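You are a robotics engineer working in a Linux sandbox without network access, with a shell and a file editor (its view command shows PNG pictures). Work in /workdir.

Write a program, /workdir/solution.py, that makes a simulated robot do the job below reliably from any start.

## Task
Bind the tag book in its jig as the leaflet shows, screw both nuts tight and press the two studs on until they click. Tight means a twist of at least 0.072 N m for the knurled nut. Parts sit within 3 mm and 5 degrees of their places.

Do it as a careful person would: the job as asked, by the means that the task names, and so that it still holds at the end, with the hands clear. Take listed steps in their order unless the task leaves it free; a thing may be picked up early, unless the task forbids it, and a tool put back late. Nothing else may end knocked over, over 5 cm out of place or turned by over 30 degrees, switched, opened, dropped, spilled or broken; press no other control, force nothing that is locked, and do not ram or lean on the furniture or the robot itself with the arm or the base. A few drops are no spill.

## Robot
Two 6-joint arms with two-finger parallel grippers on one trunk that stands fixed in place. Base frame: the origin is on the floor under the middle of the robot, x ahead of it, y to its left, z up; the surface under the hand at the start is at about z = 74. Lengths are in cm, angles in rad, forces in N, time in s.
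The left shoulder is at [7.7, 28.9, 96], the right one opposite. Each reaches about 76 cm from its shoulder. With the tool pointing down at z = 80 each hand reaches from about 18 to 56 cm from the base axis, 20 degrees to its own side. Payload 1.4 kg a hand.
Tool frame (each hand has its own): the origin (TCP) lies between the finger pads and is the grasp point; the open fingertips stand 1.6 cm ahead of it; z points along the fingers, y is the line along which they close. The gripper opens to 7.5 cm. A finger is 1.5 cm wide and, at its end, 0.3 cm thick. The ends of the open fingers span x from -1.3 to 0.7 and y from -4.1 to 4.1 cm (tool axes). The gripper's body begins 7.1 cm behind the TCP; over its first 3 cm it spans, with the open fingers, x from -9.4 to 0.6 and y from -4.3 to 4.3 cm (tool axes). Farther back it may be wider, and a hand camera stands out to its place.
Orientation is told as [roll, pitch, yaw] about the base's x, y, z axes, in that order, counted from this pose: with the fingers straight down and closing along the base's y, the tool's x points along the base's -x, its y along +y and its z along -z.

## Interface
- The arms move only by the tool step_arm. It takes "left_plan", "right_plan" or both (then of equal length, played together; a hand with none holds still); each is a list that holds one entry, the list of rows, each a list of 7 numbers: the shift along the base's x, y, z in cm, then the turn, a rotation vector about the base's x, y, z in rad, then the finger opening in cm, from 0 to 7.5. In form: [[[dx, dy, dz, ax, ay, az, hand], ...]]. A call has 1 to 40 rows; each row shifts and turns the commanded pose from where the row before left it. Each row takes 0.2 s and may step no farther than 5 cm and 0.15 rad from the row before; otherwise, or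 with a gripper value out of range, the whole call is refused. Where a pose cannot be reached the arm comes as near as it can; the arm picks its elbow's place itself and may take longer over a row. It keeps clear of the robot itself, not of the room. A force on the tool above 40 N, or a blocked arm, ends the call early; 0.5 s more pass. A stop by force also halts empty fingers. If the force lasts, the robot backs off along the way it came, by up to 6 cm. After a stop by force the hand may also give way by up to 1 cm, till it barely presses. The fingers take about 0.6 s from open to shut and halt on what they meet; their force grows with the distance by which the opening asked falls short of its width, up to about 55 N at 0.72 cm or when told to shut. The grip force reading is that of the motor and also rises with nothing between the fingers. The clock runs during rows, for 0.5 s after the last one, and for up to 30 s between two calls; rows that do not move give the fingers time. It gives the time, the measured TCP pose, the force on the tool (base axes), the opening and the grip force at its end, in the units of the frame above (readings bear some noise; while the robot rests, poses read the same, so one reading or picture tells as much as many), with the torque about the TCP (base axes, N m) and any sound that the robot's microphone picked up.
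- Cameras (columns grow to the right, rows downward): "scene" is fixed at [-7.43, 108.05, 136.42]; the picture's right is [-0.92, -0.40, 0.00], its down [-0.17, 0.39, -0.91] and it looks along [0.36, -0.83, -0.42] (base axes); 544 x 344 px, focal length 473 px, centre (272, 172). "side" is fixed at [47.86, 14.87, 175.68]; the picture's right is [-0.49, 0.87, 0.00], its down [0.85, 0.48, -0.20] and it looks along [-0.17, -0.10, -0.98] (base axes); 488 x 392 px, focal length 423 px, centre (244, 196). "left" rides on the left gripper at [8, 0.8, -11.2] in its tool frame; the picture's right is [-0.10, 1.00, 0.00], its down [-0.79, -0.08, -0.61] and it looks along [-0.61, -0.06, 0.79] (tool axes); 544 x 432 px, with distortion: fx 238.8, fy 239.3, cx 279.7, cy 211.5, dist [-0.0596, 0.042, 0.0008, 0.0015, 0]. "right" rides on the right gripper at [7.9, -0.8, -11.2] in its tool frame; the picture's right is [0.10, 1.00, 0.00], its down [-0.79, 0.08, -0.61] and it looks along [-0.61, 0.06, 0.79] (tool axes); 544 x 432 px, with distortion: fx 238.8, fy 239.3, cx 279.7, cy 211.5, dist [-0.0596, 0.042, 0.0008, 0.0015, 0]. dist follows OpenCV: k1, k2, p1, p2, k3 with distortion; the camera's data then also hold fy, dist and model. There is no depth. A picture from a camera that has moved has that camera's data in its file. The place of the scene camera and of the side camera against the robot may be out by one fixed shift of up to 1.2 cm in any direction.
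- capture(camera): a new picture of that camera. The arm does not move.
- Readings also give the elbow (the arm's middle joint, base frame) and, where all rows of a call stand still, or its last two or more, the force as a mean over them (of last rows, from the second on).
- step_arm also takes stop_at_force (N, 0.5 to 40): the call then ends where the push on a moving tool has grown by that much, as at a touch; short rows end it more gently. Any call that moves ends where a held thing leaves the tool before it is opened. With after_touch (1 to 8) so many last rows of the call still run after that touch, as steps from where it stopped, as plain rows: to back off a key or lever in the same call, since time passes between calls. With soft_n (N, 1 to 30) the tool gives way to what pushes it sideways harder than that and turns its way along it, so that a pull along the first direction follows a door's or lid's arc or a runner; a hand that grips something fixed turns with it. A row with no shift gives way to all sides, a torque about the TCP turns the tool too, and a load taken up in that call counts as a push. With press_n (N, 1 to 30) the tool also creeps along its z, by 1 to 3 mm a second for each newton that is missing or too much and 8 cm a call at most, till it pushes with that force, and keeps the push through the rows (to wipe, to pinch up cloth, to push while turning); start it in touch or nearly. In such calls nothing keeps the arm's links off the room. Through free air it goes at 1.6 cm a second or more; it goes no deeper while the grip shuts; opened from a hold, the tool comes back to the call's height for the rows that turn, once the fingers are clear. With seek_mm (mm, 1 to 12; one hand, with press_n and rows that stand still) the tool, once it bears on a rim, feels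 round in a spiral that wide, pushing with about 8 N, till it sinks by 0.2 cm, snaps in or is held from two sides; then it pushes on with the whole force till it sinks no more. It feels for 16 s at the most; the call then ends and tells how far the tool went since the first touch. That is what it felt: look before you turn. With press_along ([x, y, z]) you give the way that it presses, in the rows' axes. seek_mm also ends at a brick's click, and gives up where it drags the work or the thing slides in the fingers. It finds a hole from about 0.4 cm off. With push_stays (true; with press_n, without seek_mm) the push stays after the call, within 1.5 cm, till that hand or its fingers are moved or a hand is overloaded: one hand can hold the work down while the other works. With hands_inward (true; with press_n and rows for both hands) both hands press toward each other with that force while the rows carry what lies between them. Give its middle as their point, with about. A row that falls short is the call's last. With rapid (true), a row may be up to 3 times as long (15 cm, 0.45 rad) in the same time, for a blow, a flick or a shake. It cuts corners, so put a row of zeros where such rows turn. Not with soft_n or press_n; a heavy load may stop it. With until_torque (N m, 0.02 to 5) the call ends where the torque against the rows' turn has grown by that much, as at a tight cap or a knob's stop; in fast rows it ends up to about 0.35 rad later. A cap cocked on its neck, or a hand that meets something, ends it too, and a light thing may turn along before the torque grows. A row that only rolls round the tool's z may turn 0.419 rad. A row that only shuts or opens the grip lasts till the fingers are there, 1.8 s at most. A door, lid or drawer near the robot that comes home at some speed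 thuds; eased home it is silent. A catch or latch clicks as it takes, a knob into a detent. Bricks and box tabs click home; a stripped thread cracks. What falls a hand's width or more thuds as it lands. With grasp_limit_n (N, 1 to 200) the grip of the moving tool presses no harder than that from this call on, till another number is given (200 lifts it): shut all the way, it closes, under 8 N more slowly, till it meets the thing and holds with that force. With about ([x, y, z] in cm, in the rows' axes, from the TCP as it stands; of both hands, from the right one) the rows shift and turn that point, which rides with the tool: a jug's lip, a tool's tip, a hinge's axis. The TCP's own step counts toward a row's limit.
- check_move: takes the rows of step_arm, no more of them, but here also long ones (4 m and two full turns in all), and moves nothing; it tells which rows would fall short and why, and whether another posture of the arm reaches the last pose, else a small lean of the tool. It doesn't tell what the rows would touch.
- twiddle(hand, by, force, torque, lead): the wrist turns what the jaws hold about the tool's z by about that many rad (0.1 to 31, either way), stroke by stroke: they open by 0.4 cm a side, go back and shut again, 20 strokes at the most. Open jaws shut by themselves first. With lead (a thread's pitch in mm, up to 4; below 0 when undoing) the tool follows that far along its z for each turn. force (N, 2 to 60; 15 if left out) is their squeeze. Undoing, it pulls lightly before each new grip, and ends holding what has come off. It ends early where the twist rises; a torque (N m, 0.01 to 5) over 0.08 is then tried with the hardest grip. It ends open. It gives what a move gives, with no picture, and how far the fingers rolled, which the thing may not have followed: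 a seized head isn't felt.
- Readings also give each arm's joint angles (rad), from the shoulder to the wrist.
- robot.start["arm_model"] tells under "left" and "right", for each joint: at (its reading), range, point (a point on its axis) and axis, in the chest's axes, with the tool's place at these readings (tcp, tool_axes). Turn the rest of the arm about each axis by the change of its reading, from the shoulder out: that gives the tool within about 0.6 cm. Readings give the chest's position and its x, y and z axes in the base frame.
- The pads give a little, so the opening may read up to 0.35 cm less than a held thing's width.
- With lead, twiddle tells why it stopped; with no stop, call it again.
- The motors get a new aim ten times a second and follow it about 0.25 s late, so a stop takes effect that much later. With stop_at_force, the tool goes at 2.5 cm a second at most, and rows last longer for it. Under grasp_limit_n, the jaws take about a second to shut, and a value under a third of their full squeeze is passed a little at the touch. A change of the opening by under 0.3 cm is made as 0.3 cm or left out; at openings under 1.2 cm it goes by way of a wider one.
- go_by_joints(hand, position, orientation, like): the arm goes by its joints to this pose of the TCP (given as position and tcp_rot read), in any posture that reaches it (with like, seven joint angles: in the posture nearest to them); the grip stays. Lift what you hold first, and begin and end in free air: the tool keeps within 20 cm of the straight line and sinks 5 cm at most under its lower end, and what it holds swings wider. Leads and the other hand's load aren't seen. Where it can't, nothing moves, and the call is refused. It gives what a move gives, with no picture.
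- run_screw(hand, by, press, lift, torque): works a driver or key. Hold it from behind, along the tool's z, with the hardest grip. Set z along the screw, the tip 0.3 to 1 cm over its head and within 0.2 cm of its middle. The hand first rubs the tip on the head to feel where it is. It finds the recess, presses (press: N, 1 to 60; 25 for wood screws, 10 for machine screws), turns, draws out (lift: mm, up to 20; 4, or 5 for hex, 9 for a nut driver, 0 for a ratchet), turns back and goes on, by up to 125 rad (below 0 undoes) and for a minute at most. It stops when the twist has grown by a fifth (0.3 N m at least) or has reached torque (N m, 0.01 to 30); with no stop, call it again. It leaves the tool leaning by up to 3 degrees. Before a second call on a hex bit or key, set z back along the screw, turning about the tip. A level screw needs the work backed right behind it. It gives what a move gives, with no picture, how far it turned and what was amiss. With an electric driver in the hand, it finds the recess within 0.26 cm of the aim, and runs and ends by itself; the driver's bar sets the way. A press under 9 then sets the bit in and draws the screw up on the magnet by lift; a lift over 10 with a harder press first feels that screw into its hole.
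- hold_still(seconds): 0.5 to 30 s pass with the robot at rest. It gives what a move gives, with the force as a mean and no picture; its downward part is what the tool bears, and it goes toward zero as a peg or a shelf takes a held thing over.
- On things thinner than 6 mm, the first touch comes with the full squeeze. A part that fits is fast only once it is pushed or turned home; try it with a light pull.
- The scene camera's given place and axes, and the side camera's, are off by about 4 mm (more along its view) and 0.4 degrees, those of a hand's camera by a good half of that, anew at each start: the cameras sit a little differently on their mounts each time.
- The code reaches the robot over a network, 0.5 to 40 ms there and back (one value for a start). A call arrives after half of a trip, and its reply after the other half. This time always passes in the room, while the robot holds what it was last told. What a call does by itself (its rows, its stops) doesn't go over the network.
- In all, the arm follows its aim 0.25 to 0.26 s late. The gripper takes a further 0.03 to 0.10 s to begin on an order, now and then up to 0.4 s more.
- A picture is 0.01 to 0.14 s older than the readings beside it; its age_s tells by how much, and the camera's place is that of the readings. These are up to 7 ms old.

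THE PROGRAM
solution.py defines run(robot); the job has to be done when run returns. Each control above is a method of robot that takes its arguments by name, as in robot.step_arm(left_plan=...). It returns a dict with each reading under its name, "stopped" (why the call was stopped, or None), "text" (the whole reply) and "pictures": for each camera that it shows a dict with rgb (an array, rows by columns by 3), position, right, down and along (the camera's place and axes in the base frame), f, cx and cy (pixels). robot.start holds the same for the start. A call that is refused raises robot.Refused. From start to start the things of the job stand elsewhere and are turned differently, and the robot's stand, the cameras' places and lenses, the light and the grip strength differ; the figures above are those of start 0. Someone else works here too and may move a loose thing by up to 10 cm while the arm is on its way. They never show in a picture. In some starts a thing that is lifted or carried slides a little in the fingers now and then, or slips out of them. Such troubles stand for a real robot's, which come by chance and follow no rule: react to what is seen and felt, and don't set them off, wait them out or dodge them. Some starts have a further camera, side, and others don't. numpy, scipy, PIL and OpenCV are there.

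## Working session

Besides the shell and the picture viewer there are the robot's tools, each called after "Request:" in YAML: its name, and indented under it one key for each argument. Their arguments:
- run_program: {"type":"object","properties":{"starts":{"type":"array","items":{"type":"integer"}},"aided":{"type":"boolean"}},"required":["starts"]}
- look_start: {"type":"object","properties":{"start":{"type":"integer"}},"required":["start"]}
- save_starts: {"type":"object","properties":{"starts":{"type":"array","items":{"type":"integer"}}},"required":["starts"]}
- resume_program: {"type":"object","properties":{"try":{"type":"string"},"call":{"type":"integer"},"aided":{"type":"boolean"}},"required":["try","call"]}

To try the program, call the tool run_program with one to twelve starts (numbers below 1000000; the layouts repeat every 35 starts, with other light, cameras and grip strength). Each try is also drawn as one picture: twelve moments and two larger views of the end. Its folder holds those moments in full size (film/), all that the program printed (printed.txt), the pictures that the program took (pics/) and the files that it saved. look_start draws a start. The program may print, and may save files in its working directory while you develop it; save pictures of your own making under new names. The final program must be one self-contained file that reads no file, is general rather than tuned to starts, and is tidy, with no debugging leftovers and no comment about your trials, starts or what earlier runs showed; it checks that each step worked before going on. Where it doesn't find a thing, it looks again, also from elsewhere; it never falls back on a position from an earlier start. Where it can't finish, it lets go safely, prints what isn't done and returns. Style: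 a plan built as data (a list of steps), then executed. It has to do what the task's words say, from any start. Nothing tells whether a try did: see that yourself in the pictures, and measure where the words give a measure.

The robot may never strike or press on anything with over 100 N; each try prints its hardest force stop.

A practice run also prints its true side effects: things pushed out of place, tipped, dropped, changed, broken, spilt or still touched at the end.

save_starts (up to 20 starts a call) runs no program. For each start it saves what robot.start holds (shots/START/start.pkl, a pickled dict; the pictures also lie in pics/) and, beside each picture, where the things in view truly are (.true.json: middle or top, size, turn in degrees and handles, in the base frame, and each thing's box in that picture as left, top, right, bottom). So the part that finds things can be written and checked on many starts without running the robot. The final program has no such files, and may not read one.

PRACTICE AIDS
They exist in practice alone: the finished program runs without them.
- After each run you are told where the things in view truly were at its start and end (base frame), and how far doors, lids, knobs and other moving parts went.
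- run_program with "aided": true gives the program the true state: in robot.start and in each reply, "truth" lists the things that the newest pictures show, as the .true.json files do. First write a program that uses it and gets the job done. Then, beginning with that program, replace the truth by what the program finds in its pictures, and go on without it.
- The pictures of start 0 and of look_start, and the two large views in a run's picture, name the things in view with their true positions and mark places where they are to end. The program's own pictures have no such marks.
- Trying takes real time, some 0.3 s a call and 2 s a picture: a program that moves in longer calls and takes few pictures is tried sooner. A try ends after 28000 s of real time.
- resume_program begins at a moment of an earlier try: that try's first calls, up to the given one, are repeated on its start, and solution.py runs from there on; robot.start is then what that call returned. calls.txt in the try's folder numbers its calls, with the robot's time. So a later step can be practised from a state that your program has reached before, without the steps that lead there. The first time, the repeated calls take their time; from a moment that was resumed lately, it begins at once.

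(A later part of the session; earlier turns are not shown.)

Request:
run_program:
  starts: [2,6,19,35,38,51,53,67,46,36,44,60]
  aided: true

```text
start 2: the program ran to its end; ended at 466 s after 264 calls; force stops 0; side effects: none; picture: runs/024_start2/film.png
truly, at the start (base frame, cm): spacer bar middle [55.3, 37.1, 75.0], turned -90.0 degrees; pink page middle [56.0, 25.9, 76.0], turned -86.0 degrees; spacer bar middle [45.4, -32.4, 75.0], turned -97.0 degrees; cream page middle [46.6, -21.3, 76.0], turned -96.0 degrees; spacer bar middle [46.1, 36.5, 75.0], turned -84.0 degrees; gold page middle [46.9, 25.3, 76.0], turned -86.0 degrees; spacer bar middle [54.5, -33.4, 75.0], turned -91.0 degrees; teal front cover middle [55.7, -22.3, 75.9], turned -96.0 degrees; knurled nut middle [62.2, 23.3, 75.3], turned -86.0 degrees; knurled nut middle [62.0, -19.9, 75.3], turned -96.0 degrees; red rose stud middle [62.5, 29.9, 75.6], turned -86.0 degrees; blue jewel stud middle [61.8, -26.4, 75.3], turned -96.0 degrees; cover tray middle [52.3, -25.9, 74.7], turned -96.0 degrees; back cover middle [57.0, 1.0, 78.2], turned -90.0 degrees; binding jig middle [57.0, 1.0, 74.8], turned -90.0 degrees; page tray middle [52.8, 29.7, 74.7], turned -86.0 degrees
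truly, at the end (base frame, cm): spacer bar middle [55.8, 37.2, 75.0], turned -90.0 degrees; pink page middle [56.0, 25.9, 76.0], turned -86.0 degrees; spacer bar middle [45.4, -32.4, 75.0], turned -97.0 degrees; cream page middle [46.6, -21.3, 76.0], turned -96.0 degrees; spacer bar middle [56.2, 6.3, 75.8], turned -89.0 degrees; gold page middle [46.9, 25.3, 76.0], turned -86.0 degrees; spacer bar middle [54.5, -33.4, 75.0], turned -91.0 degrees; teal front cover middle [55.7, -22.3, 75.9], turned -96.0 degrees; knurled nut middle [62.2, 23.3, 75.3], turned -86.0 degrees; knurled nut middle [62.0, -19.9, 75.3], turned -96.0 degrees; red rose stud middle [62.5, 29.9, 75.6], turned -86.0 degrees; blue jewel stud middle [61.8, -26.4, 75.3], turned -96.0 degrees; back cover middle [58.4, 2.2, 78.5], turned 2.0 degrees; binding jig middle [57.7, 0.9, 74.8], turned -88.0 degrees; tag book leaflet middle [82.9, -0.7, 87.3], turned -86.0 degrees; cover tray middle [52.3, -25.9, 74.7], turned -96.0 degrees
While trying to thread the first spacer bar: the spacer bar is not held as it should be
While trying to thread the first spacer bar: the book is not where it was
While trying to thread the first spacer bar: the spacer bar does not sit where it should
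While trying to thread the first spacer bar: the spacer bar is not between the fingers
While trying to thread the first spacer bar: the left arm stopped: stopped in row 6 (left hand): the arm was blocked; the commanded pose is now the measured one
done 264
675 s

start 6: the program ran to its end; ended at 1616 s after 852 calls; force stops 0; side effects: book nut1 is still touched; picture: runs/024_start6/film.png
truly, at the start (base frame, cm): spacer bar middle [50.3, 39.5, 75.0], turned -88.0 degrees; pink page middle [51.5, 28.4, 76.0], turned -84.0 degrees; spacer bar middle [43.1, -28.9, 75.0], turned -93.0 degrees; cream page middle [43.6, -17.7, 76.0], turned -92.0 degrees; spacer bar middle [41.2, 38.5, 75.0], turned -82.0 degrees; gold page middle [42.4, 27.4, 76.0], turned -84.0 degrees; spacer bar middle [52.3, -29.3, 75.0], turned -87.0 degrees; teal front cover middle [52.8, -18.1, 75.9], turned -92.0 degrees; knurled nut middle [57.8, 26.1, 75.3], turned -84.0 degrees; knurled nut middle [58.9, -15.4, 75.3], turned -92.0 degrees; red rose stud middle [57.8, 32.6, 75.6], turned -84.0 degrees; blue jewel stud middle [59.1, -21.9, 75.3], turned -92.0 degrees; page tray middle [48.1, 32.0, 74.7], turned -84.0 degrees
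truly, at the end (base frame, cm): spacer bar middle [52.0, 11.4, 76.3], turned -89.0 degrees; pink page middle [52.2, 6.1, 77.5], turned -88.0 degrees; spacer bar middle [52.1, 11.5, 78.5], turned -89.0 degrees; cream page middle [52.2, 6.2, 78.6], turned -89.0 degrees; spacer bar middle [52.0, 11.6, 79.5], turned -89.0 degrees; gold page middle [52.2, 6.3, 79.7], turned -89.0 degrees; spacer bar middle [52.1, 11.4, 77.4], turned -88.0 degrees; teal front cover middle [52.1, 6.3, 80.7], turned -89.0 degrees; knurled nut middle [57.8, 26.1, 75.3], turned -84.0 degrees; knurled nut middle [54.0, 11.7, 81.0], turned 112.0 degrees; red rose stud middle [57.8, 32.6, 75.6], turned -84.0 degrees; blue jewel stud middle [59.1, -21.9, 75.3], turned -92.0 degrees; back cover middle [52.1, 6.2, 78.6], turned -89.0 degrees; binding jig middle [52.0, 6.0, 74.8], turned -90.0 degrees; tag book leaflet middle [77.6, 8.6, 87.3], turned -97.0 degrees; page tray middle [48.1, 32.0, 74.7], turned -84.0 degrees
While trying to thread the cream page: no cream page is to be seen
While trying to thread the fourth spacer bar: the spacer bar does not sit where it should
While trying to screw the far nut tight: the nut is not held as it should be
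While trying to screw the far nut tight: the nut is not held as it should be
While trying to screw the far nut tight: the nut is not held as it should be
While trying to screw the far nut tight: the left arm stopped: stopped in row 20 (left hand): the held thing left the tool; the commanded pose is now the measured one
While trying to screw the far nut tight: the left arm stopped: stopped in row 31 (left hand): the held thing left the tool; the commanded pose is now the measured one
done 852
3470 s

start 19: the program ran to its end; ended at 2069 s after 1056 calls; force stops 0; side effects: book nut1 is still touched; picture: runs/024_start19/film.png
truly, at the start (base frame, cm): spacer bar middle [50.2, 44.3, 75.0], turned -83.0 degrees; pink page middle [52.4, 33.3, 76.0], turned -79.0 degrees; spacer bar middle [43.1, -21.3, 75.0], turned -94.0 degrees; cream page middle [43.7, -10.1, 76.0], turned -93.0 degrees; spacer bar middle [41.2, 42.5, 75.0], turned -77.0 degrees; gold page middle [43.3, 31.5, 76.0], turned -79.0 degrees; spacer bar middle [52.3, -21.7, 75.0], turned -88.0 degrees; teal front cover middle [52.9, -10.5, 75.9], turned -93.0 degrees; knurled nut middle [58.8, 31.5, 75.3], turned -79.0 degrees; knurled nut middle [59.0, -7.8, 75.3], turned -93.0 degrees; red rose stud middle [58.2, 38.1, 75.6], turned -79.0 degrees; blue jewel stud middle [59.2, -14.4, 75.3], turned -93.0 degrees; back cover middle [52.0, 11.0, 78.2], turned -90.0 degrees; binding jig middle [52.0, 11.0, 74.8], turned -90.0 degrees; page tray middle [48.6, 36.7, 74.7], turned -79.0 degrees; cover tray middle [49.7, -14.4, 74.7], turned -93.0 degrees
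truly, at the end (base frame, cm): spacer bar middle [52.1, 16.3, 78.4], turned -91.0 degrees; pink page middle [52.1, 11.0, 77.1], turned -90.0 degrees; spacer bar middle [52.0, 16.3, 77.3], turned -90.0 degrees; cream page middle [52.1, 11.0, 78.2], turned -90.0 degrees; spacer bar middle [52.0, 16.3, 79.5], turned -92.0 degrees; gold page middle [52.0, 11.0, 79.3], turned -91.0 degrees; spacer bar middle [52.1, 16.3, 76.2], turned -90.0 degrees; teal front cover middle [51.9, 11.0, 80.3], turned -92.0 degrees; knurled nut middle [58.8, 31.5, 75.3], turned -79.0 degrees; knurled nut middle [54.0, 16.3, 80.9], turned -143.0 degrees; red rose stud middle [58.2, 38.1, 75.6], turned -79.0 degrees; blue jewel stud middle [59.2, -14.4, 75.3], turned -93.0 degrees; back cover middle [52.0, 11.0, 78.2], turned -91.0 degrees; binding jig middle [52.0, 11.0, 74.8], turned -90.0 degrees; page tray middle [48.6, 36.7, 74.7], turned -79.0 degrees; tag book leaflet middle [79.9, 5.9, 87.3], turned -84.0 degrees
While trying to screw the far nut tight: the nut does not go on
While trying to screw the far nut tight: the nut does not go on
While trying to screw the far nut tight: the left arm stopped: stopped in row 26 (left hand): the held thing left the tool; the commanded pose is now the measured one
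While trying to screw the far nut tight: the nut is not held as it should be
While trying to screw the far nut tight: the nut is not held as it should be
done 1056
3931 s

start 35: the program ran to its end; ended at 1743 s after 883 calls; force stops 2, the hardest at 40 N; side effects: none; picture: runs/024_start35/film.png
truly, at the start (base frame, cm): spacer bar middle [46.1, 40.1, 75.0], turned -91.0 degrees; pink page middle [46.7, 29.0, 76.0], turned -87.0 degrees; spacer bar middle [34.5, -25.5, 75.0], turned -105.0 degrees; cream page middle [37.2, -14.6, 76.0], turned -104.0 degrees; spacer bar middle [36.9, 39.6, 75.0], turned -85.0 degrees; gold page middle [37.6, 28.4, 76.0], turned -87.0 degrees; spacer bar middle [43.4, -27.7, 75.0], turned -99.0 degrees; teal front cover middle [46.1, -16.8, 75.9], turned -104.0 degrees; knurled nut middle [52.9, 26.3, 75.3], turned -87.0 degrees; knurled nut middle [52.6, -15.3, 75.3], turned -104.0 degrees; red rose stud middle [53.2, 32.9, 75.6], turned -87.0 degrees; blue jewel stud middle [51.6, -21.8, 75.3], turned -104.0 degrees; back cover middle [47.0, 6.0, 78.2], turned -90.0 degrees; binding jig middle [47.0, 6.0, 74.8], turned -90.0 degrees; page tray middle [43.5, 32.8, 74.7], turned -87.0 degrees; cover tray middle [42.2, -20.0, 74.7], turned -104.0 degrees
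truly, at the end (base frame, cm): spacer bar middle [50.2, 11.1, 76.5], turned -120.0 degrees; pink page middle [47.6, 6.5, 77.4], turned -120.0 degrees; spacer bar middle [50.2, 11.1, 79.8], turned -121.0 degrees; cream page middle [47.6, 6.5, 78.5], turned -120.0 degrees; spacer bar middle [50.2, 11.1, 77.6], turned -120.0 degrees; gold page middle [47.5, 6.6, 79.6], turned -121.0 degrees; spacer bar middle [50.2, 11.1, 78.7], turned 60.0 degrees; teal front cover middle [47.5, 6.6, 80.6], turned -121.0 degrees; knurled nut middle [51.8, 10.1, 81.2], turned -140.0 degrees; knurled nut middle [48.6, 12.1, 81.4], turned 7.0 degrees; red rose stud middle [53.2, 32.9, 75.6], turned -87.0 degrees; blue jewel stud middle [51.6, -21.8, 75.3], turned -104.0 degrees; tag book leaflet middle [79.3, 1.3, 87.3], turned -97.0 degrees; back cover middle [47.5, 6.6, 78.5], turned -121.0 degrees; binding jig middle [47.1, 6.0, 74.8], turned -90.0 degrees; cover tray middle [42.2, -20.0, 74.7], turned -104.0 degrees
While trying to screw the far nut tight: the nut is not held as it should be
While trying to screw the near nut tight: the nut is not held as it should be
While trying to screw the near nut tight: the nut could not be picked up
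While trying to screw the near nut tight: the nut could not be picked up
While trying to screw the near nut tight: the left arm stopped: stopped in row 8 (left hand): the force on the tool passed its limit at 40 N (the readings are from after the stop); the commanded pose is now the measured one
While trying to screw the near nut tight: the left arm stopped: stopped in row 3 (left hand): the force on the tool passed its limit at 40 N (the readings are from after the stop); the commanded pose is now the measured one
done 883
3791 s

start 38: the program ran to its end; ended at 781 s after 463 calls; force stops 0; side effects: none; picture: runs/024_start38/film.png
truly, at the start (base frame, cm): spacer bar middle [56.1, 32.2, 75.0], turned -88.0 degrees; pink page middle [57.3, 21.0, 76.0], turned -84.0 degrees; spacer bar middle [46.8, -39.7, 75.0], turned -91.0 degrees; cream page middle [46.8, -28.5, 76.0], turned -90.0 degrees; spacer bar middle [47.0, 31.2, 75.0], turned -82.0 degrees; gold page middle [48.2, 20.1, 76.0], turned -84.0 degrees; spacer bar middle [56.0, -39.7, 75.0], turned -85.0 degrees; teal front cover middle [56.0, -28.5, 75.9], turned -90.0 degrees; knurled nut middle [63.6, 18.7, 75.3], turned -84.0 degrees; knurled nut middle [62.0, -25.5, 75.3], turned -90.0 degrees; red rose stud middle [63.6, 25.3, 75.6], turned -84.0 degrees; blue jewel stud middle [62.5, -32.0, 75.3], turned -90.0 degrees; page tray middle [53.9, 24.7, 74.7], turned -84.0 degrees; cover tray middle [53.0, -32.5, 74.7], turned -90.0 degrees
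truly, at the end (base frame, cm): spacer bar middle [56.7, 0.9, 77.4], turned -88.0 degrees; pink page middle [56.8, -4.4, 77.3], turned -89.0 degrees; spacer bar middle [46.8, -39.7, 75.0], turned -91.0 degrees; cream page middle [46.8, -28.5, 76.0], turned -90.0 degrees; spacer bar middle [56.7, 0.9, 78.2], turned -88.0 degrees; gold page middle [48.2, 20.1, 76.0], turned -84.0 degrees; spacer bar middle [56.7, 0.9, 76.3], turned -87.0 degrees; teal front cover middle [56.0, -28.5, 75.9], turned -90.0 degrees; knurled nut middle [63.6, 18.7, 75.3], turned -84.0 degrees; knurled nut middle [62.0, -25.5, 75.3], turned -90.0 degrees; red rose stud middle [63.6, 25.3, 75.6], turned -84.0 degrees; blue jewel stud middle [62.5, -32.0, 75.3], turned -90.0 degrees; back cover middle [56.8, -4.4, 78.4], turned -88.0 degrees; binding jig middle [56.8, -4.4, 74.8], turned -88.0 degrees; tag book leaflet middle [81.6, 4.0, 87.3], turned -90.0 degrees; page tray middle [53.9, 24.7, 74.7], turned -84.0 degrees
While trying to thread the second spacer bar: the spacer bar does not sit where it should
While trying to thread the second spacer bar: the spacer bar does not sit where it should
While trying to thread the second spacer bar: the spacer bar does not sit where it should
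While trying to thread the second spacer bar: the spacer bar does not sit where it should
While trying to thread the second spacer bar: the spacer bar does not sit where it should
done 463
1376 s

start 51: the program ran to its end; ended at 1668 s after 911 calls; force stops 0; side effects: none; picture: runs/024_start51/film.png
truly, at the start (base frame, cm): spacer bar middle [44.8, 25.0, 75.0], turned -91.0 degrees; pink page middle [45.4, 13.8, 76.0], turned -87.0 degrees; spacer bar middle [36.7, -39.6, 75.0], turned -101.0 degrees; cream page middle [38.6, -28.6, 76.0], turned -100.0 degrees; spacer bar middle [35.6, 24.5, 75.0], turned -85.0 degrees; gold page middle [36.2, 13.4, 76.0], turned -87.0 degrees; spacer bar middle [45.7, -41.3, 75.0], turned -95.0 degrees; teal front cover middle [47.7, -30.2, 75.9], turned -100.0 degrees; knurled nut middle [51.5, 11.1, 75.3], turned -87.0 degrees; knurled nut middle [54.1, -28.3, 75.3], turned -100.0 degrees; red rose stud middle [51.9, 17.7, 75.6], turned -87.0 degrees; blue jewel stud middle [53.5, -34.8, 75.3], turned -100.0 degrees; cover tray middle [44.0, -33.6, 74.7], turned -100.0 degrees; back cover middle [47.0, -9.0, 78.2], turned -90.0 degrees; binding jig middle [47.0, -9.0, 74.8], turned -90.0 degrees; page tray middle [42.2, 17.7, 74.7], turned -87.0 degrees
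truly, at the end (base frame, cm): spacer bar middle [47.2, -5.0, 76.5], turned -134.0 degrees; pink page middle [43.5, -8.8, 77.4], turned -134.0 degrees; spacer bar middle [47.2, -5.0, 78.7], turned 46.0 degrees; cream page middle [43.5, -8.8, 78.5], turned -134.0 degrees; spacer bar middle [47.2, -5.0, 77.6], turned -134.0 degrees; gold page middle [43.5, -8.8, 79.6], turned -135.0 degrees; spacer bar middle [47.3, -5.0, 79.8], turned 45.0 degrees; teal front cover middle [43.6, -8.8, 80.6], turned -135.0 degrees; knurled nut middle [48.6, -6.4, 81.2], turned 161.0 degrees; knurled nut middle [47.3, -32.8, 75.3], turned -105.0 degrees; red rose stud middle [51.9, 17.7, 75.6], turned -87.0 degrees; blue jewel stud middle [52.7, -34.8, 75.3], turned -100.0 degrees; cover tray middle [43.1, -33.6, 74.7], turned -100.0 degrees; binding jig middle [47.0, -9.1, 74.8], turned -91.0 degrees; back cover middle [43.5, -8.8, 78.5], turned -135.0 degrees; page tray middle [42.2, 17.7, 74.7], turned -87.0 degrees
While trying to screw the far nut tight: the left arm stopped: stopped in row 18 (left hand): the held thing left the tool; the commanded pose is now the measured one
While trying to screw the far nut tight: the nut is not held as it should be
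While trying to screw the far nut tight: the nut is not held as it should be
While trying to screw the far nut tight: the nut is not between the fingers
While trying to screw the far nut tight: the nut is not between the fingers
done 911
3563 s

start 53: the program ran to its end; ended at 1528 s after 888 calls; force stops 0; side effects: book back tipped; book back was pushed out of place; book nut1 is still touched; book nut1 does not stay where it was left; picture: runs/024_start53/film.png
truly, at the start (base frame, cm): spacer bar middle [52.1, 27.2, 75.0], turned -91.0 degrees; pink page middle [52.6, 16.0, 76.0], turned -87.0 degrees; spacer bar middle [43.0, -45.0, 75.0], turned -90.0 degrees; cream page middle [42.8, -33.8, 76.0], turned -89.0 degrees; spacer bar middle [42.9, 26.8, 75.0], turned -85.0 degrees; gold page middle [43.4, 15.6, 76.0], turned -87.0 degrees; spacer bar middle [52.2, -44.8, 75.0], turned -84.0 degrees; teal front cover middle [52.0, -33.6, 75.9], turned -89.0 degrees; knurled nut middle [58.7, 13.3, 75.3], turned -87.0 degrees; knurled nut middle [58.0, -30.5, 75.3], turned -89.0 degrees; red rose stud middle [59.1, 19.9, 75.6], turned -87.0 degrees; blue jewel stud middle [58.6, -37.0, 75.3], turned -89.0 degrees; cover tray middle [49.1, -37.7, 74.7], turned -89.0 degrees; page tray middle [49.4, 19.9, 74.7], turned -87.0 degrees; back cover middle [52.0, -9.0, 78.2], turned -90.0 degrees; binding jig middle [52.0, -9.0, 74.8], turned -90.0 degrees
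truly, at the end (base frame, cm): spacer bar middle [54.0, 3.7, 76.8], turned -179.0 degrees; pink page middle [48.7, 3.5, 76.8], turned -179.0 degrees; spacer bar middle [54.0, 5.9, 76.8], turned -179.0 degrees; cream page middle [48.7, 4.6, 76.8], turned -179.0 degrees; spacer bar middle [54.0, 4.8, 76.8], turned -179.0 degrees; gold page middle [48.7, 5.7, 76.8], turned -179.0 degrees; spacer bar middle [54.0, 2.5, 76.8], turned -180.0 degrees; teal front cover middle [48.7, 6.7, 76.8], turned -179.0 degrees; knurled nut middle [54.0, 7.5, 78.6], turned -180.0 degrees; knurled nut middle [53.7, -3.7, 82.1], turned -17.0 degrees; red rose stud middle [59.1, 19.9, 75.6], turned -87.0 degrees; blue jewel stud middle [58.6, -37.0, 75.3], turned -89.0 degrees; back cover middle [48.7, 4.4, 76.8], turned -180.0 degrees; binding jig middle [52.0, -9.0, 74.8], turned -90.0 degrees; page tray middle [49.4, 19.9, 74.7], turned -87.0 degrees; tag book leaflet middle [78.0, -15.1, 87.3], turned -97.0 degrees
While trying to screw the far nut tight: the nut is not held as it should be
While trying to screw the far nut tight: the book is not where it was
While trying to screw the far nut tight: the book is not where it was
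While trying to screw the far nut tight: the book is not where it was
While trying to screw the far nut tight: the book is not where it was
done 888
2638 s

start 67: the program ran to its end; ended at 2640 s after 1278 calls; force stops 0; side effects: none; picture: runs/024_start67/film.png
truly, at the start (base frame, cm): spacer bar middle [42.6, 28.0, 75.0], turned -92.0 degrees; pink page middle [43.0, 16.8, 76.0], turned -88.0 degrees; spacer bar middle [33.2, -37.5, 75.0], turned -94.0 degrees; cream page middle [33.8, -26.3, 76.0], turned -93.0 degrees; spacer bar middle [33.4, 27.7, 75.0], turned -86.0 degrees; gold page middle [33.8, 16.5, 76.0], turned -88.0 degrees; spacer bar middle [42.3, -38.1, 75.0], turned -88.0 degrees; teal front cover middle [43.0, -26.9, 75.9], turned -93.0 degrees; knurled nut middle [49.0, 14.0, 75.3], turned -88.0 degrees; knurled nut middle [49.2, -24.2, 75.3], turned -93.0 degrees; red rose stud middle [49.5, 20.6, 75.6], turned -88.0 degrees; blue jewel stud middle [49.3, -30.8, 75.3], turned -93.0 degrees; back cover middle [42.0, -4.0, 78.2], turned -90.0 degrees; binding jig middle [42.0, -4.0, 74.8], turned -90.0 degrees; cover tray middle [39.8, -30.7, 74.7], turned -93.0 degrees; page tray middle [39.8, 20.7, 74.7], turned -88.0 degrees
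truly, at the end (base frame, cm): spacer bar middle [42.2, 1.4, 78.4], turned -94.0 degrees; pink page middle [41.8, -3.9, 77.1], turned -93.0 degrees; spacer bar middle [42.1, 1.4, 77.3], turned -93.0 degrees; cream page middle [41.7, -3.9, 78.2], turned -94.0 degrees; spacer bar middle [42.2, 1.4, 79.5], turned -94.0 degrees; gold page middle [41.7, -3.9, 79.3], turned -94.0 degrees; spacer bar middle [42.2, 1.4, 76.2], turned -93.0 degrees; teal front cover middle [41.7, -3.9, 80.3], turned -94.0 degrees; knurled nut middle [40.2, 1.5, 80.9], turned 140.0 degrees; knurled nut middle [44.0, 1.3, 80.9], turned -61.0 degrees; red rose stud middle [41.7, -3.5, 81.2], turned -120.0 degrees; blue jewel stud middle [41.4, -7.9, 80.9], turned -33.0 degrees; back cover middle [41.8, -3.9, 78.2], turned -93.0 degrees; binding jig middle [41.8, -3.9, 74.8], turned -93.0 degrees; cover tray middle [39.8, -30.7, 74.7], turned -93.0 degrees; tag book leaflet middle [69.0, -7.0, 87.3], turned -89.0 degrees
While trying to screw the near nut tight: the left arm stopped: stopped in row 29 (left hand): the held thing left the tool; the commanded pose is now the measured one
While trying to screw the near nut tight: the left arm stopped: stopped in row 27 (left hand): the held thing left the tool; the commanded pose is now the measured one
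While trying to press on the jewel stud: the jewel stud does not go on
done 1278
5299 s

start 46: the program ran to its end; ended at 1098 s after 581 calls; force stops 0; side effects: book back was pushed out of place; book back is still touched; book nut1 is still touched; picture: runs/024_start46/film.png
truly, at the start (base frame, cm): spacer bar middle [41.0, 36.7, 75.0], turned -94.0 degrees; pink page middle [41.0, 25.5, 76.0], turned -90.0 degrees; spacer bar middle [30.7, -33.9, 75.0], turned -101.0 degrees; cream page middle [32.7, -22.9, 76.0], turned -100.0 degrees; spacer bar middle [31.8, 36.7, 75.0], turned -88.0 degrees; gold page middle [31.8, 25.5, 76.0], turned -90.0 degrees; spacer bar middle [39.8, -35.6, 75.0], turned -95.0 degrees; teal front cover middle [41.8, -24.5, 75.9], turned -100.0 degrees; knurled nut middle [47.0, 22.5, 75.3], turned -90.0 degrees; knurled nut middle [48.2, -22.6, 75.3], turned -100.0 degrees; red rose stud middle [47.7, 29.0, 75.6], turned -90.0 degrees; blue jewel stud middle [47.6, -29.1, 75.3], turned -100.0 degrees; cover tray middle [38.1, -27.9, 74.7], turned -100.0 degrees; back cover middle [42.0, 1.0, 78.2], turned -90.0 degrees; binding jig middle [42.0, 1.0, 74.8], turned -90.0 degrees; page tray middle [38.0, 29.5, 74.7], turned -90.0 degrees
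truly, at the end (base frame, cm): spacer bar middle [43.0, 6.3, 77.7], turned -98.0 degrees; pink page middle [43.8, 11.5, 77.2], turned 82.0 degrees; spacer bar middle [43.1, 6.5, 79.8], turned -99.0 degrees; cream page middle [43.8, 11.6, 78.3], turned 82.0 degrees; spacer bar middle [43.1, 6.4, 78.7], turned 81.0 degrees; gold page middle [43.9, 11.7, 79.4], turned 81.0 degrees; spacer bar middle [42.9, 6.3, 76.6], turned -98.0 degrees; teal front cover middle [44.0, 11.7, 80.4], turned 81.0 degrees; knurled nut middle [41.3, 6.8, 81.7], turned 37.0 degrees; knurled nut middle [44.3, 5.4, 81.2], turned 3.0 degrees; red rose stud middle [47.7, 29.0, 75.6], turned -90.0 degrees; blue jewel stud middle [47.6, -29.1, 75.3], turned -100.0 degrees; back cover middle [43.8, 11.6, 78.3], turned 82.0 degrees; binding jig middle [42.0, 1.0, 74.8], turned -90.0 degrees; cover tray middle [38.1, -27.9, 74.7], turned -100.0 degrees; page tray middle [38.0, 29.5, 74.7], turned -90.0 degrees
While trying to screw the far nut tight: the nut is not held as it should be
While trying to screw the far nut tight: the book is not where it was
While trying to screw the far nut tight: the jig is not where it was
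While trying to screw the far nut tight: the book is not where it was
While trying to screw the far nut tight: the book is not where it was
done 581
2011 s

start 36: the program ran to its end; ended at 2252 s after 1154 calls; force stops 0; side effects: book back was pushed out of place; picture: runs/024_start36/film.png
truly, at the start (base frame, cm): spacer bar middle [52.0, 30.6, 75.0], turned -99.0 degrees; pink page middle [51.1, 19.5, 76.0], turned -95.0 degrees; spacer bar middle [41.6, -35.4, 75.0], turned -103.0 degrees; cream page middle [43.9, -24.4, 76.0], turned -102.0 degrees; spacer bar middle [42.9, 31.4, 75.0], turned -93.0 degrees; gold page middle [41.9, 20.2, 76.0], turned -95.0 degrees; spacer bar middle [50.6, -37.3, 75.0], turned -97.0 degrees; teal front cover middle [52.9, -26.3, 75.9], turned -102.0 degrees; knurled nut middle [56.8, 16.0, 75.3], turned -95.0 degrees; knurled nut middle [59.4, -24.6, 75.3], turned -102.0 degrees; red rose stud middle [58.0, 22.4, 75.6], turned -95.0 degrees; blue jewel stud middle [58.6, -31.1, 75.3], turned -102.0 degrees; page tray middle [48.4, 23.7, 74.7], turned -95.0 degrees; cover tray middle [49.2, -29.6, 74.7], turned -102.0 degrees; pink t-shirt middle [66.5, 50.7, 76.2], its own corners (two of the hem, then the upper outer ends) [[68.8, 45.6, 74.3], [65.9, 51.1, 74.2], [72.7, 53.9, 74.1], [55.0, 46.3, 74.1]], the middle of its top edge [63.0, 55.2, 74.2], 22% lying open
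truly, at the end (base frame, cm): spacer bar middle [49.0, 0.1, 77.0], turned -90.0 degrees; pink page middle [49.0, 5.5, 76.9], turned 90.0 degrees; spacer bar middle [49.0, 0.8, 80.2], turned -91.0 degrees; cream page middle [49.0, 5.7, 78.0], turned 90.0 degrees; spacer bar middle [49.0, 0.3, 78.1], turned -90.0 degrees; gold page middle [49.1, 5.9, 79.1], turned 89.0 degrees; spacer bar middle [48.9, 0.6, 79.2], turned -91.0 degrees; teal front cover middle [49.2, 6.1, 80.0], turned 89.0 degrees; knurled nut middle [47.1, 1.0, 81.6], turned -153.0 degrees; knurled nut middle [50.9, 1.0, 81.7], turned -76.0 degrees; red rose stud middle [58.1, 22.7, 75.6], turned -95.0 degrees; blue jewel stud middle [58.6, -31.1, 75.3], turned -102.0 degrees; cover tray middle [49.2, -29.6, 74.7], turned -102.0 degrees; binding jig middle [52.0, -4.0, 74.8], turned -90.0 degrees; page tray middle [48.5, 24.0, 74.7], turned -95.0 degrees; back cover middle [49.0, 5.7, 78.0], turned 90.0 degrees
While trying to screw the near nut tight: the nut is not held as it should be
While trying to screw the near nut tight: the nut is not held as it should be
While trying to screw the near nut tight: the left arm stopped: stopped in row 27 (left hand): the held thing left the tool; the commanded pose is now the measured one
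While trying to screw the near nut tight: no nut is to be seen
While trying to screw the near nut tight: no nut is to be seen
done 1154
4935 s

start 44: the program ran to its end; ended at 139 s after 75 calls; force stops 5, the hardest at 40 N; side effects: none; picture: runs/024_start44/film.png
truly, at the start (base frame, cm): spacer bar middle [55.6, 27.1, 75.0], turned -91.0 degrees; pink page middle [56.3, 15.9, 76.0], turned -87.0 degrees; spacer bar middle [46.2, -38.5, 75.0], turned -93.0 degrees; cream page middle [46.6, -27.3, 76.0], turned -92.0 degrees; spacer bar middle [46.4, 26.6, 75.0], turned -85.0 degrees; gold page middle [47.1, 15.4, 76.0], turned -87.0 degrees; spacer bar middle [55.4, -38.8, 75.0], turned -87.0 degrees; teal front cover middle [55.8, -27.6, 75.9], turned -92.0 degrees; knurled nut middle [62.4, 13.3, 75.3], turned -87.0 degrees; knurled nut middle [61.9, -24.9, 75.3], turned -92.0 degrees; red rose stud middle [62.7, 19.8, 75.6], turned -87.0 degrees; blue jewel stud middle [62.2, -31.4, 75.3], turned -92.0 degrees; page tray middle [53.0, 19.7, 74.7], turned -87.0 degrees; cover tray middle [52.7, -31.5, 74.7], turned -92.0 degrees; back cover middle [57.0, -4.0, 78.2], turned -90.0 degrees; binding jig middle [57.0, -4.0, 74.8], turned -90.0 degrees
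truly, at the end (base frame, cm): spacer bar middle [46.7, -5.8, 74.4], turned -102.0 degrees; pink page middle [56.3, 15.9, 76.0], turned -87.0 degrees; spacer bar middle [46.2, -38.5, 75.0], turned -93.0 degrees; cream page middle [46.6, -27.3, 76.0], turned -92.0 degrees; spacer bar middle [46.4, 26.6, 75.0], turned -85.0 degrees; gold page middle [47.1, 15.4, 76.0], turned -87.0 degrees; spacer bar middle [55.4, -38.8, 75.0], turned -87.0 degrees; teal front cover middle [55.8, -27.6, 75.9], turned -92.0 degrees; knurled nut middle [62.4, 13.3, 75.3], turned -87.0 degrees; knurled nut middle [61.9, -24.9, 75.3], turned -92.0 degrees; red rose stud middle [62.7, 19.8, 75.6], turned -87.0 degrees; blue jewel stud middle [62.2, -31.4, 75.3], turned -92.0 degrees; back cover middle [57.0, -4.0, 78.2], turned -90.0 degrees; binding jig middle [57.0, -4.0, 74.8], turned -90.0 degrees; page tray middle [53.0, 19.7, 74.7], turned -87.0 degrees; tag book leaflet middle [80.7, -3.1, 87.3], turned -92.0 degrees
While trying to thread the first spacer bar: the left arm stopped: stopped in row 4 (left hand): the force on the tool passed its limit at 40 N (the readings are from after the stop); the commanded pose is now the measured one
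While trying to thread the first spacer bar: the left arm stopped: stopped in row 6 (left hand): the force on the tool passed its limit at 40 N (the readings are from after the stop); the commanded pose is now the measured one
While trying to thread the first spacer bar: the left arm stopped: stopped in row 1 (left hand): the force on the tool passed its limit at 40 N (the readings are from after the stop); the commanded pose is now the measured one
While trying to thread the first spacer bar: the left arm stopped: stopped in row 1 (left hand): the force on the tool passed its limit at 40 N (the readings are from after the stop); the commanded pose is now the measured one
While trying to thread the first spacer bar: the left arm stopped: stopped in row 1 (left hand): the force on the tool passed its limit at 40 N (the readings are from after the stop); the commanded pose is now the measured one
done 75
215 s

start 60: the program ran to its end; ended at 1296 s after 689 calls; force stops 0; side effects: book back tipped; book back was pushed out of place; book nut0 is still touched; picture: runs/024_start60/film.png
truly, at the start (base frame, cm): spacer bar middle [51.5, 41.3, 75.0], turned -92.0 degrees; pink page middle [52.0, 30.2, 76.0], turned -88.0 degrees; spacer bar middle [42.0, -29.3, 75.0], turned -93.0 degrees; cream page middle [42.4, -18.1, 76.0], turned -92.0 degrees; spacer bar middle [42.3, 40.9, 75.0], turned -86.0 degrees; gold page middle [42.8, 29.8, 76.0], turned -88.0 degrees; spacer bar middle [51.2, -29.6, 75.0], turned -87.0 degrees; teal front cover middle [51.6, -18.5, 75.9], turned -92.0 degrees; knurled nut middle [58.1, 27.4, 75.3], turned -88.0 degrees; knurled nut middle [57.7, -15.7, 75.3], turned -92.0 degrees; red rose stud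 middle [58.5, 34.0, 75.6], turned -88.0 degrees; blue jewel stud middle [58.0, -22.2, 75.3], turned -92.0 degrees; page tray middle [48.8, 34.0, 74.7], turned -88.0 degrees; cover tray middle [48.5, -22.3, 74.7], turned -92.0 degrees
truly, at the end (base frame, cm): spacer bar middle [53.8, 10.9, 78.4], turned -74.0 degrees; pink page middle [54.1, 5.5, 78.4], turned -74.0 degrees; spacer bar middle [54.9, 11.3, 78.4], turned -74.0 degrees; cream page middle [55.1, 5.8, 78.5], turned -74.0 degrees; spacer bar middle [52.8, 10.6, 78.4], turned -74.0 degrees; gold page middle [56.2, 6.1, 78.6], turned -74.0 degrees; spacer bar middle [51.7, 10.3, 78.2], turned -74.0 degrees; teal front cover middle [57.2, 6.4, 78.3], turned -74.0 degrees; knurled nut middle [53.8, 11.3, 82.3], turned -61.0 degrees; knurled nut middle [56.4, 11.7, 76.6], turned -42.0 degrees; red rose stud middle [58.5, 34.0, 75.6], turned -88.0 degrees; blue jewel stud middle [58.0, -22.2, 75.3], turned -92.0 degrees; back cover middle [55.2, 5.8, 78.4], turned -74.0 degrees; binding jig middle [52.0, 6.0, 74.8], turned -90.0 degrees; page tray middle [48.8, 34.0, 74.7], turned -88.0 degrees; tag book leaflet middle [79.6, 8.1, 87.3], turned -76.0 degrees
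While trying to screw the far nut tight: the nut is not held as it should be
While trying to screw the far nut tight: the book is not where it was
While trying to screw the far nut tight: the book is not where it was
While trying to screw the far nut tight: the book is not where it was
While trying to screw the far nut tight: the book is not where it was
done 689
2662 s
```

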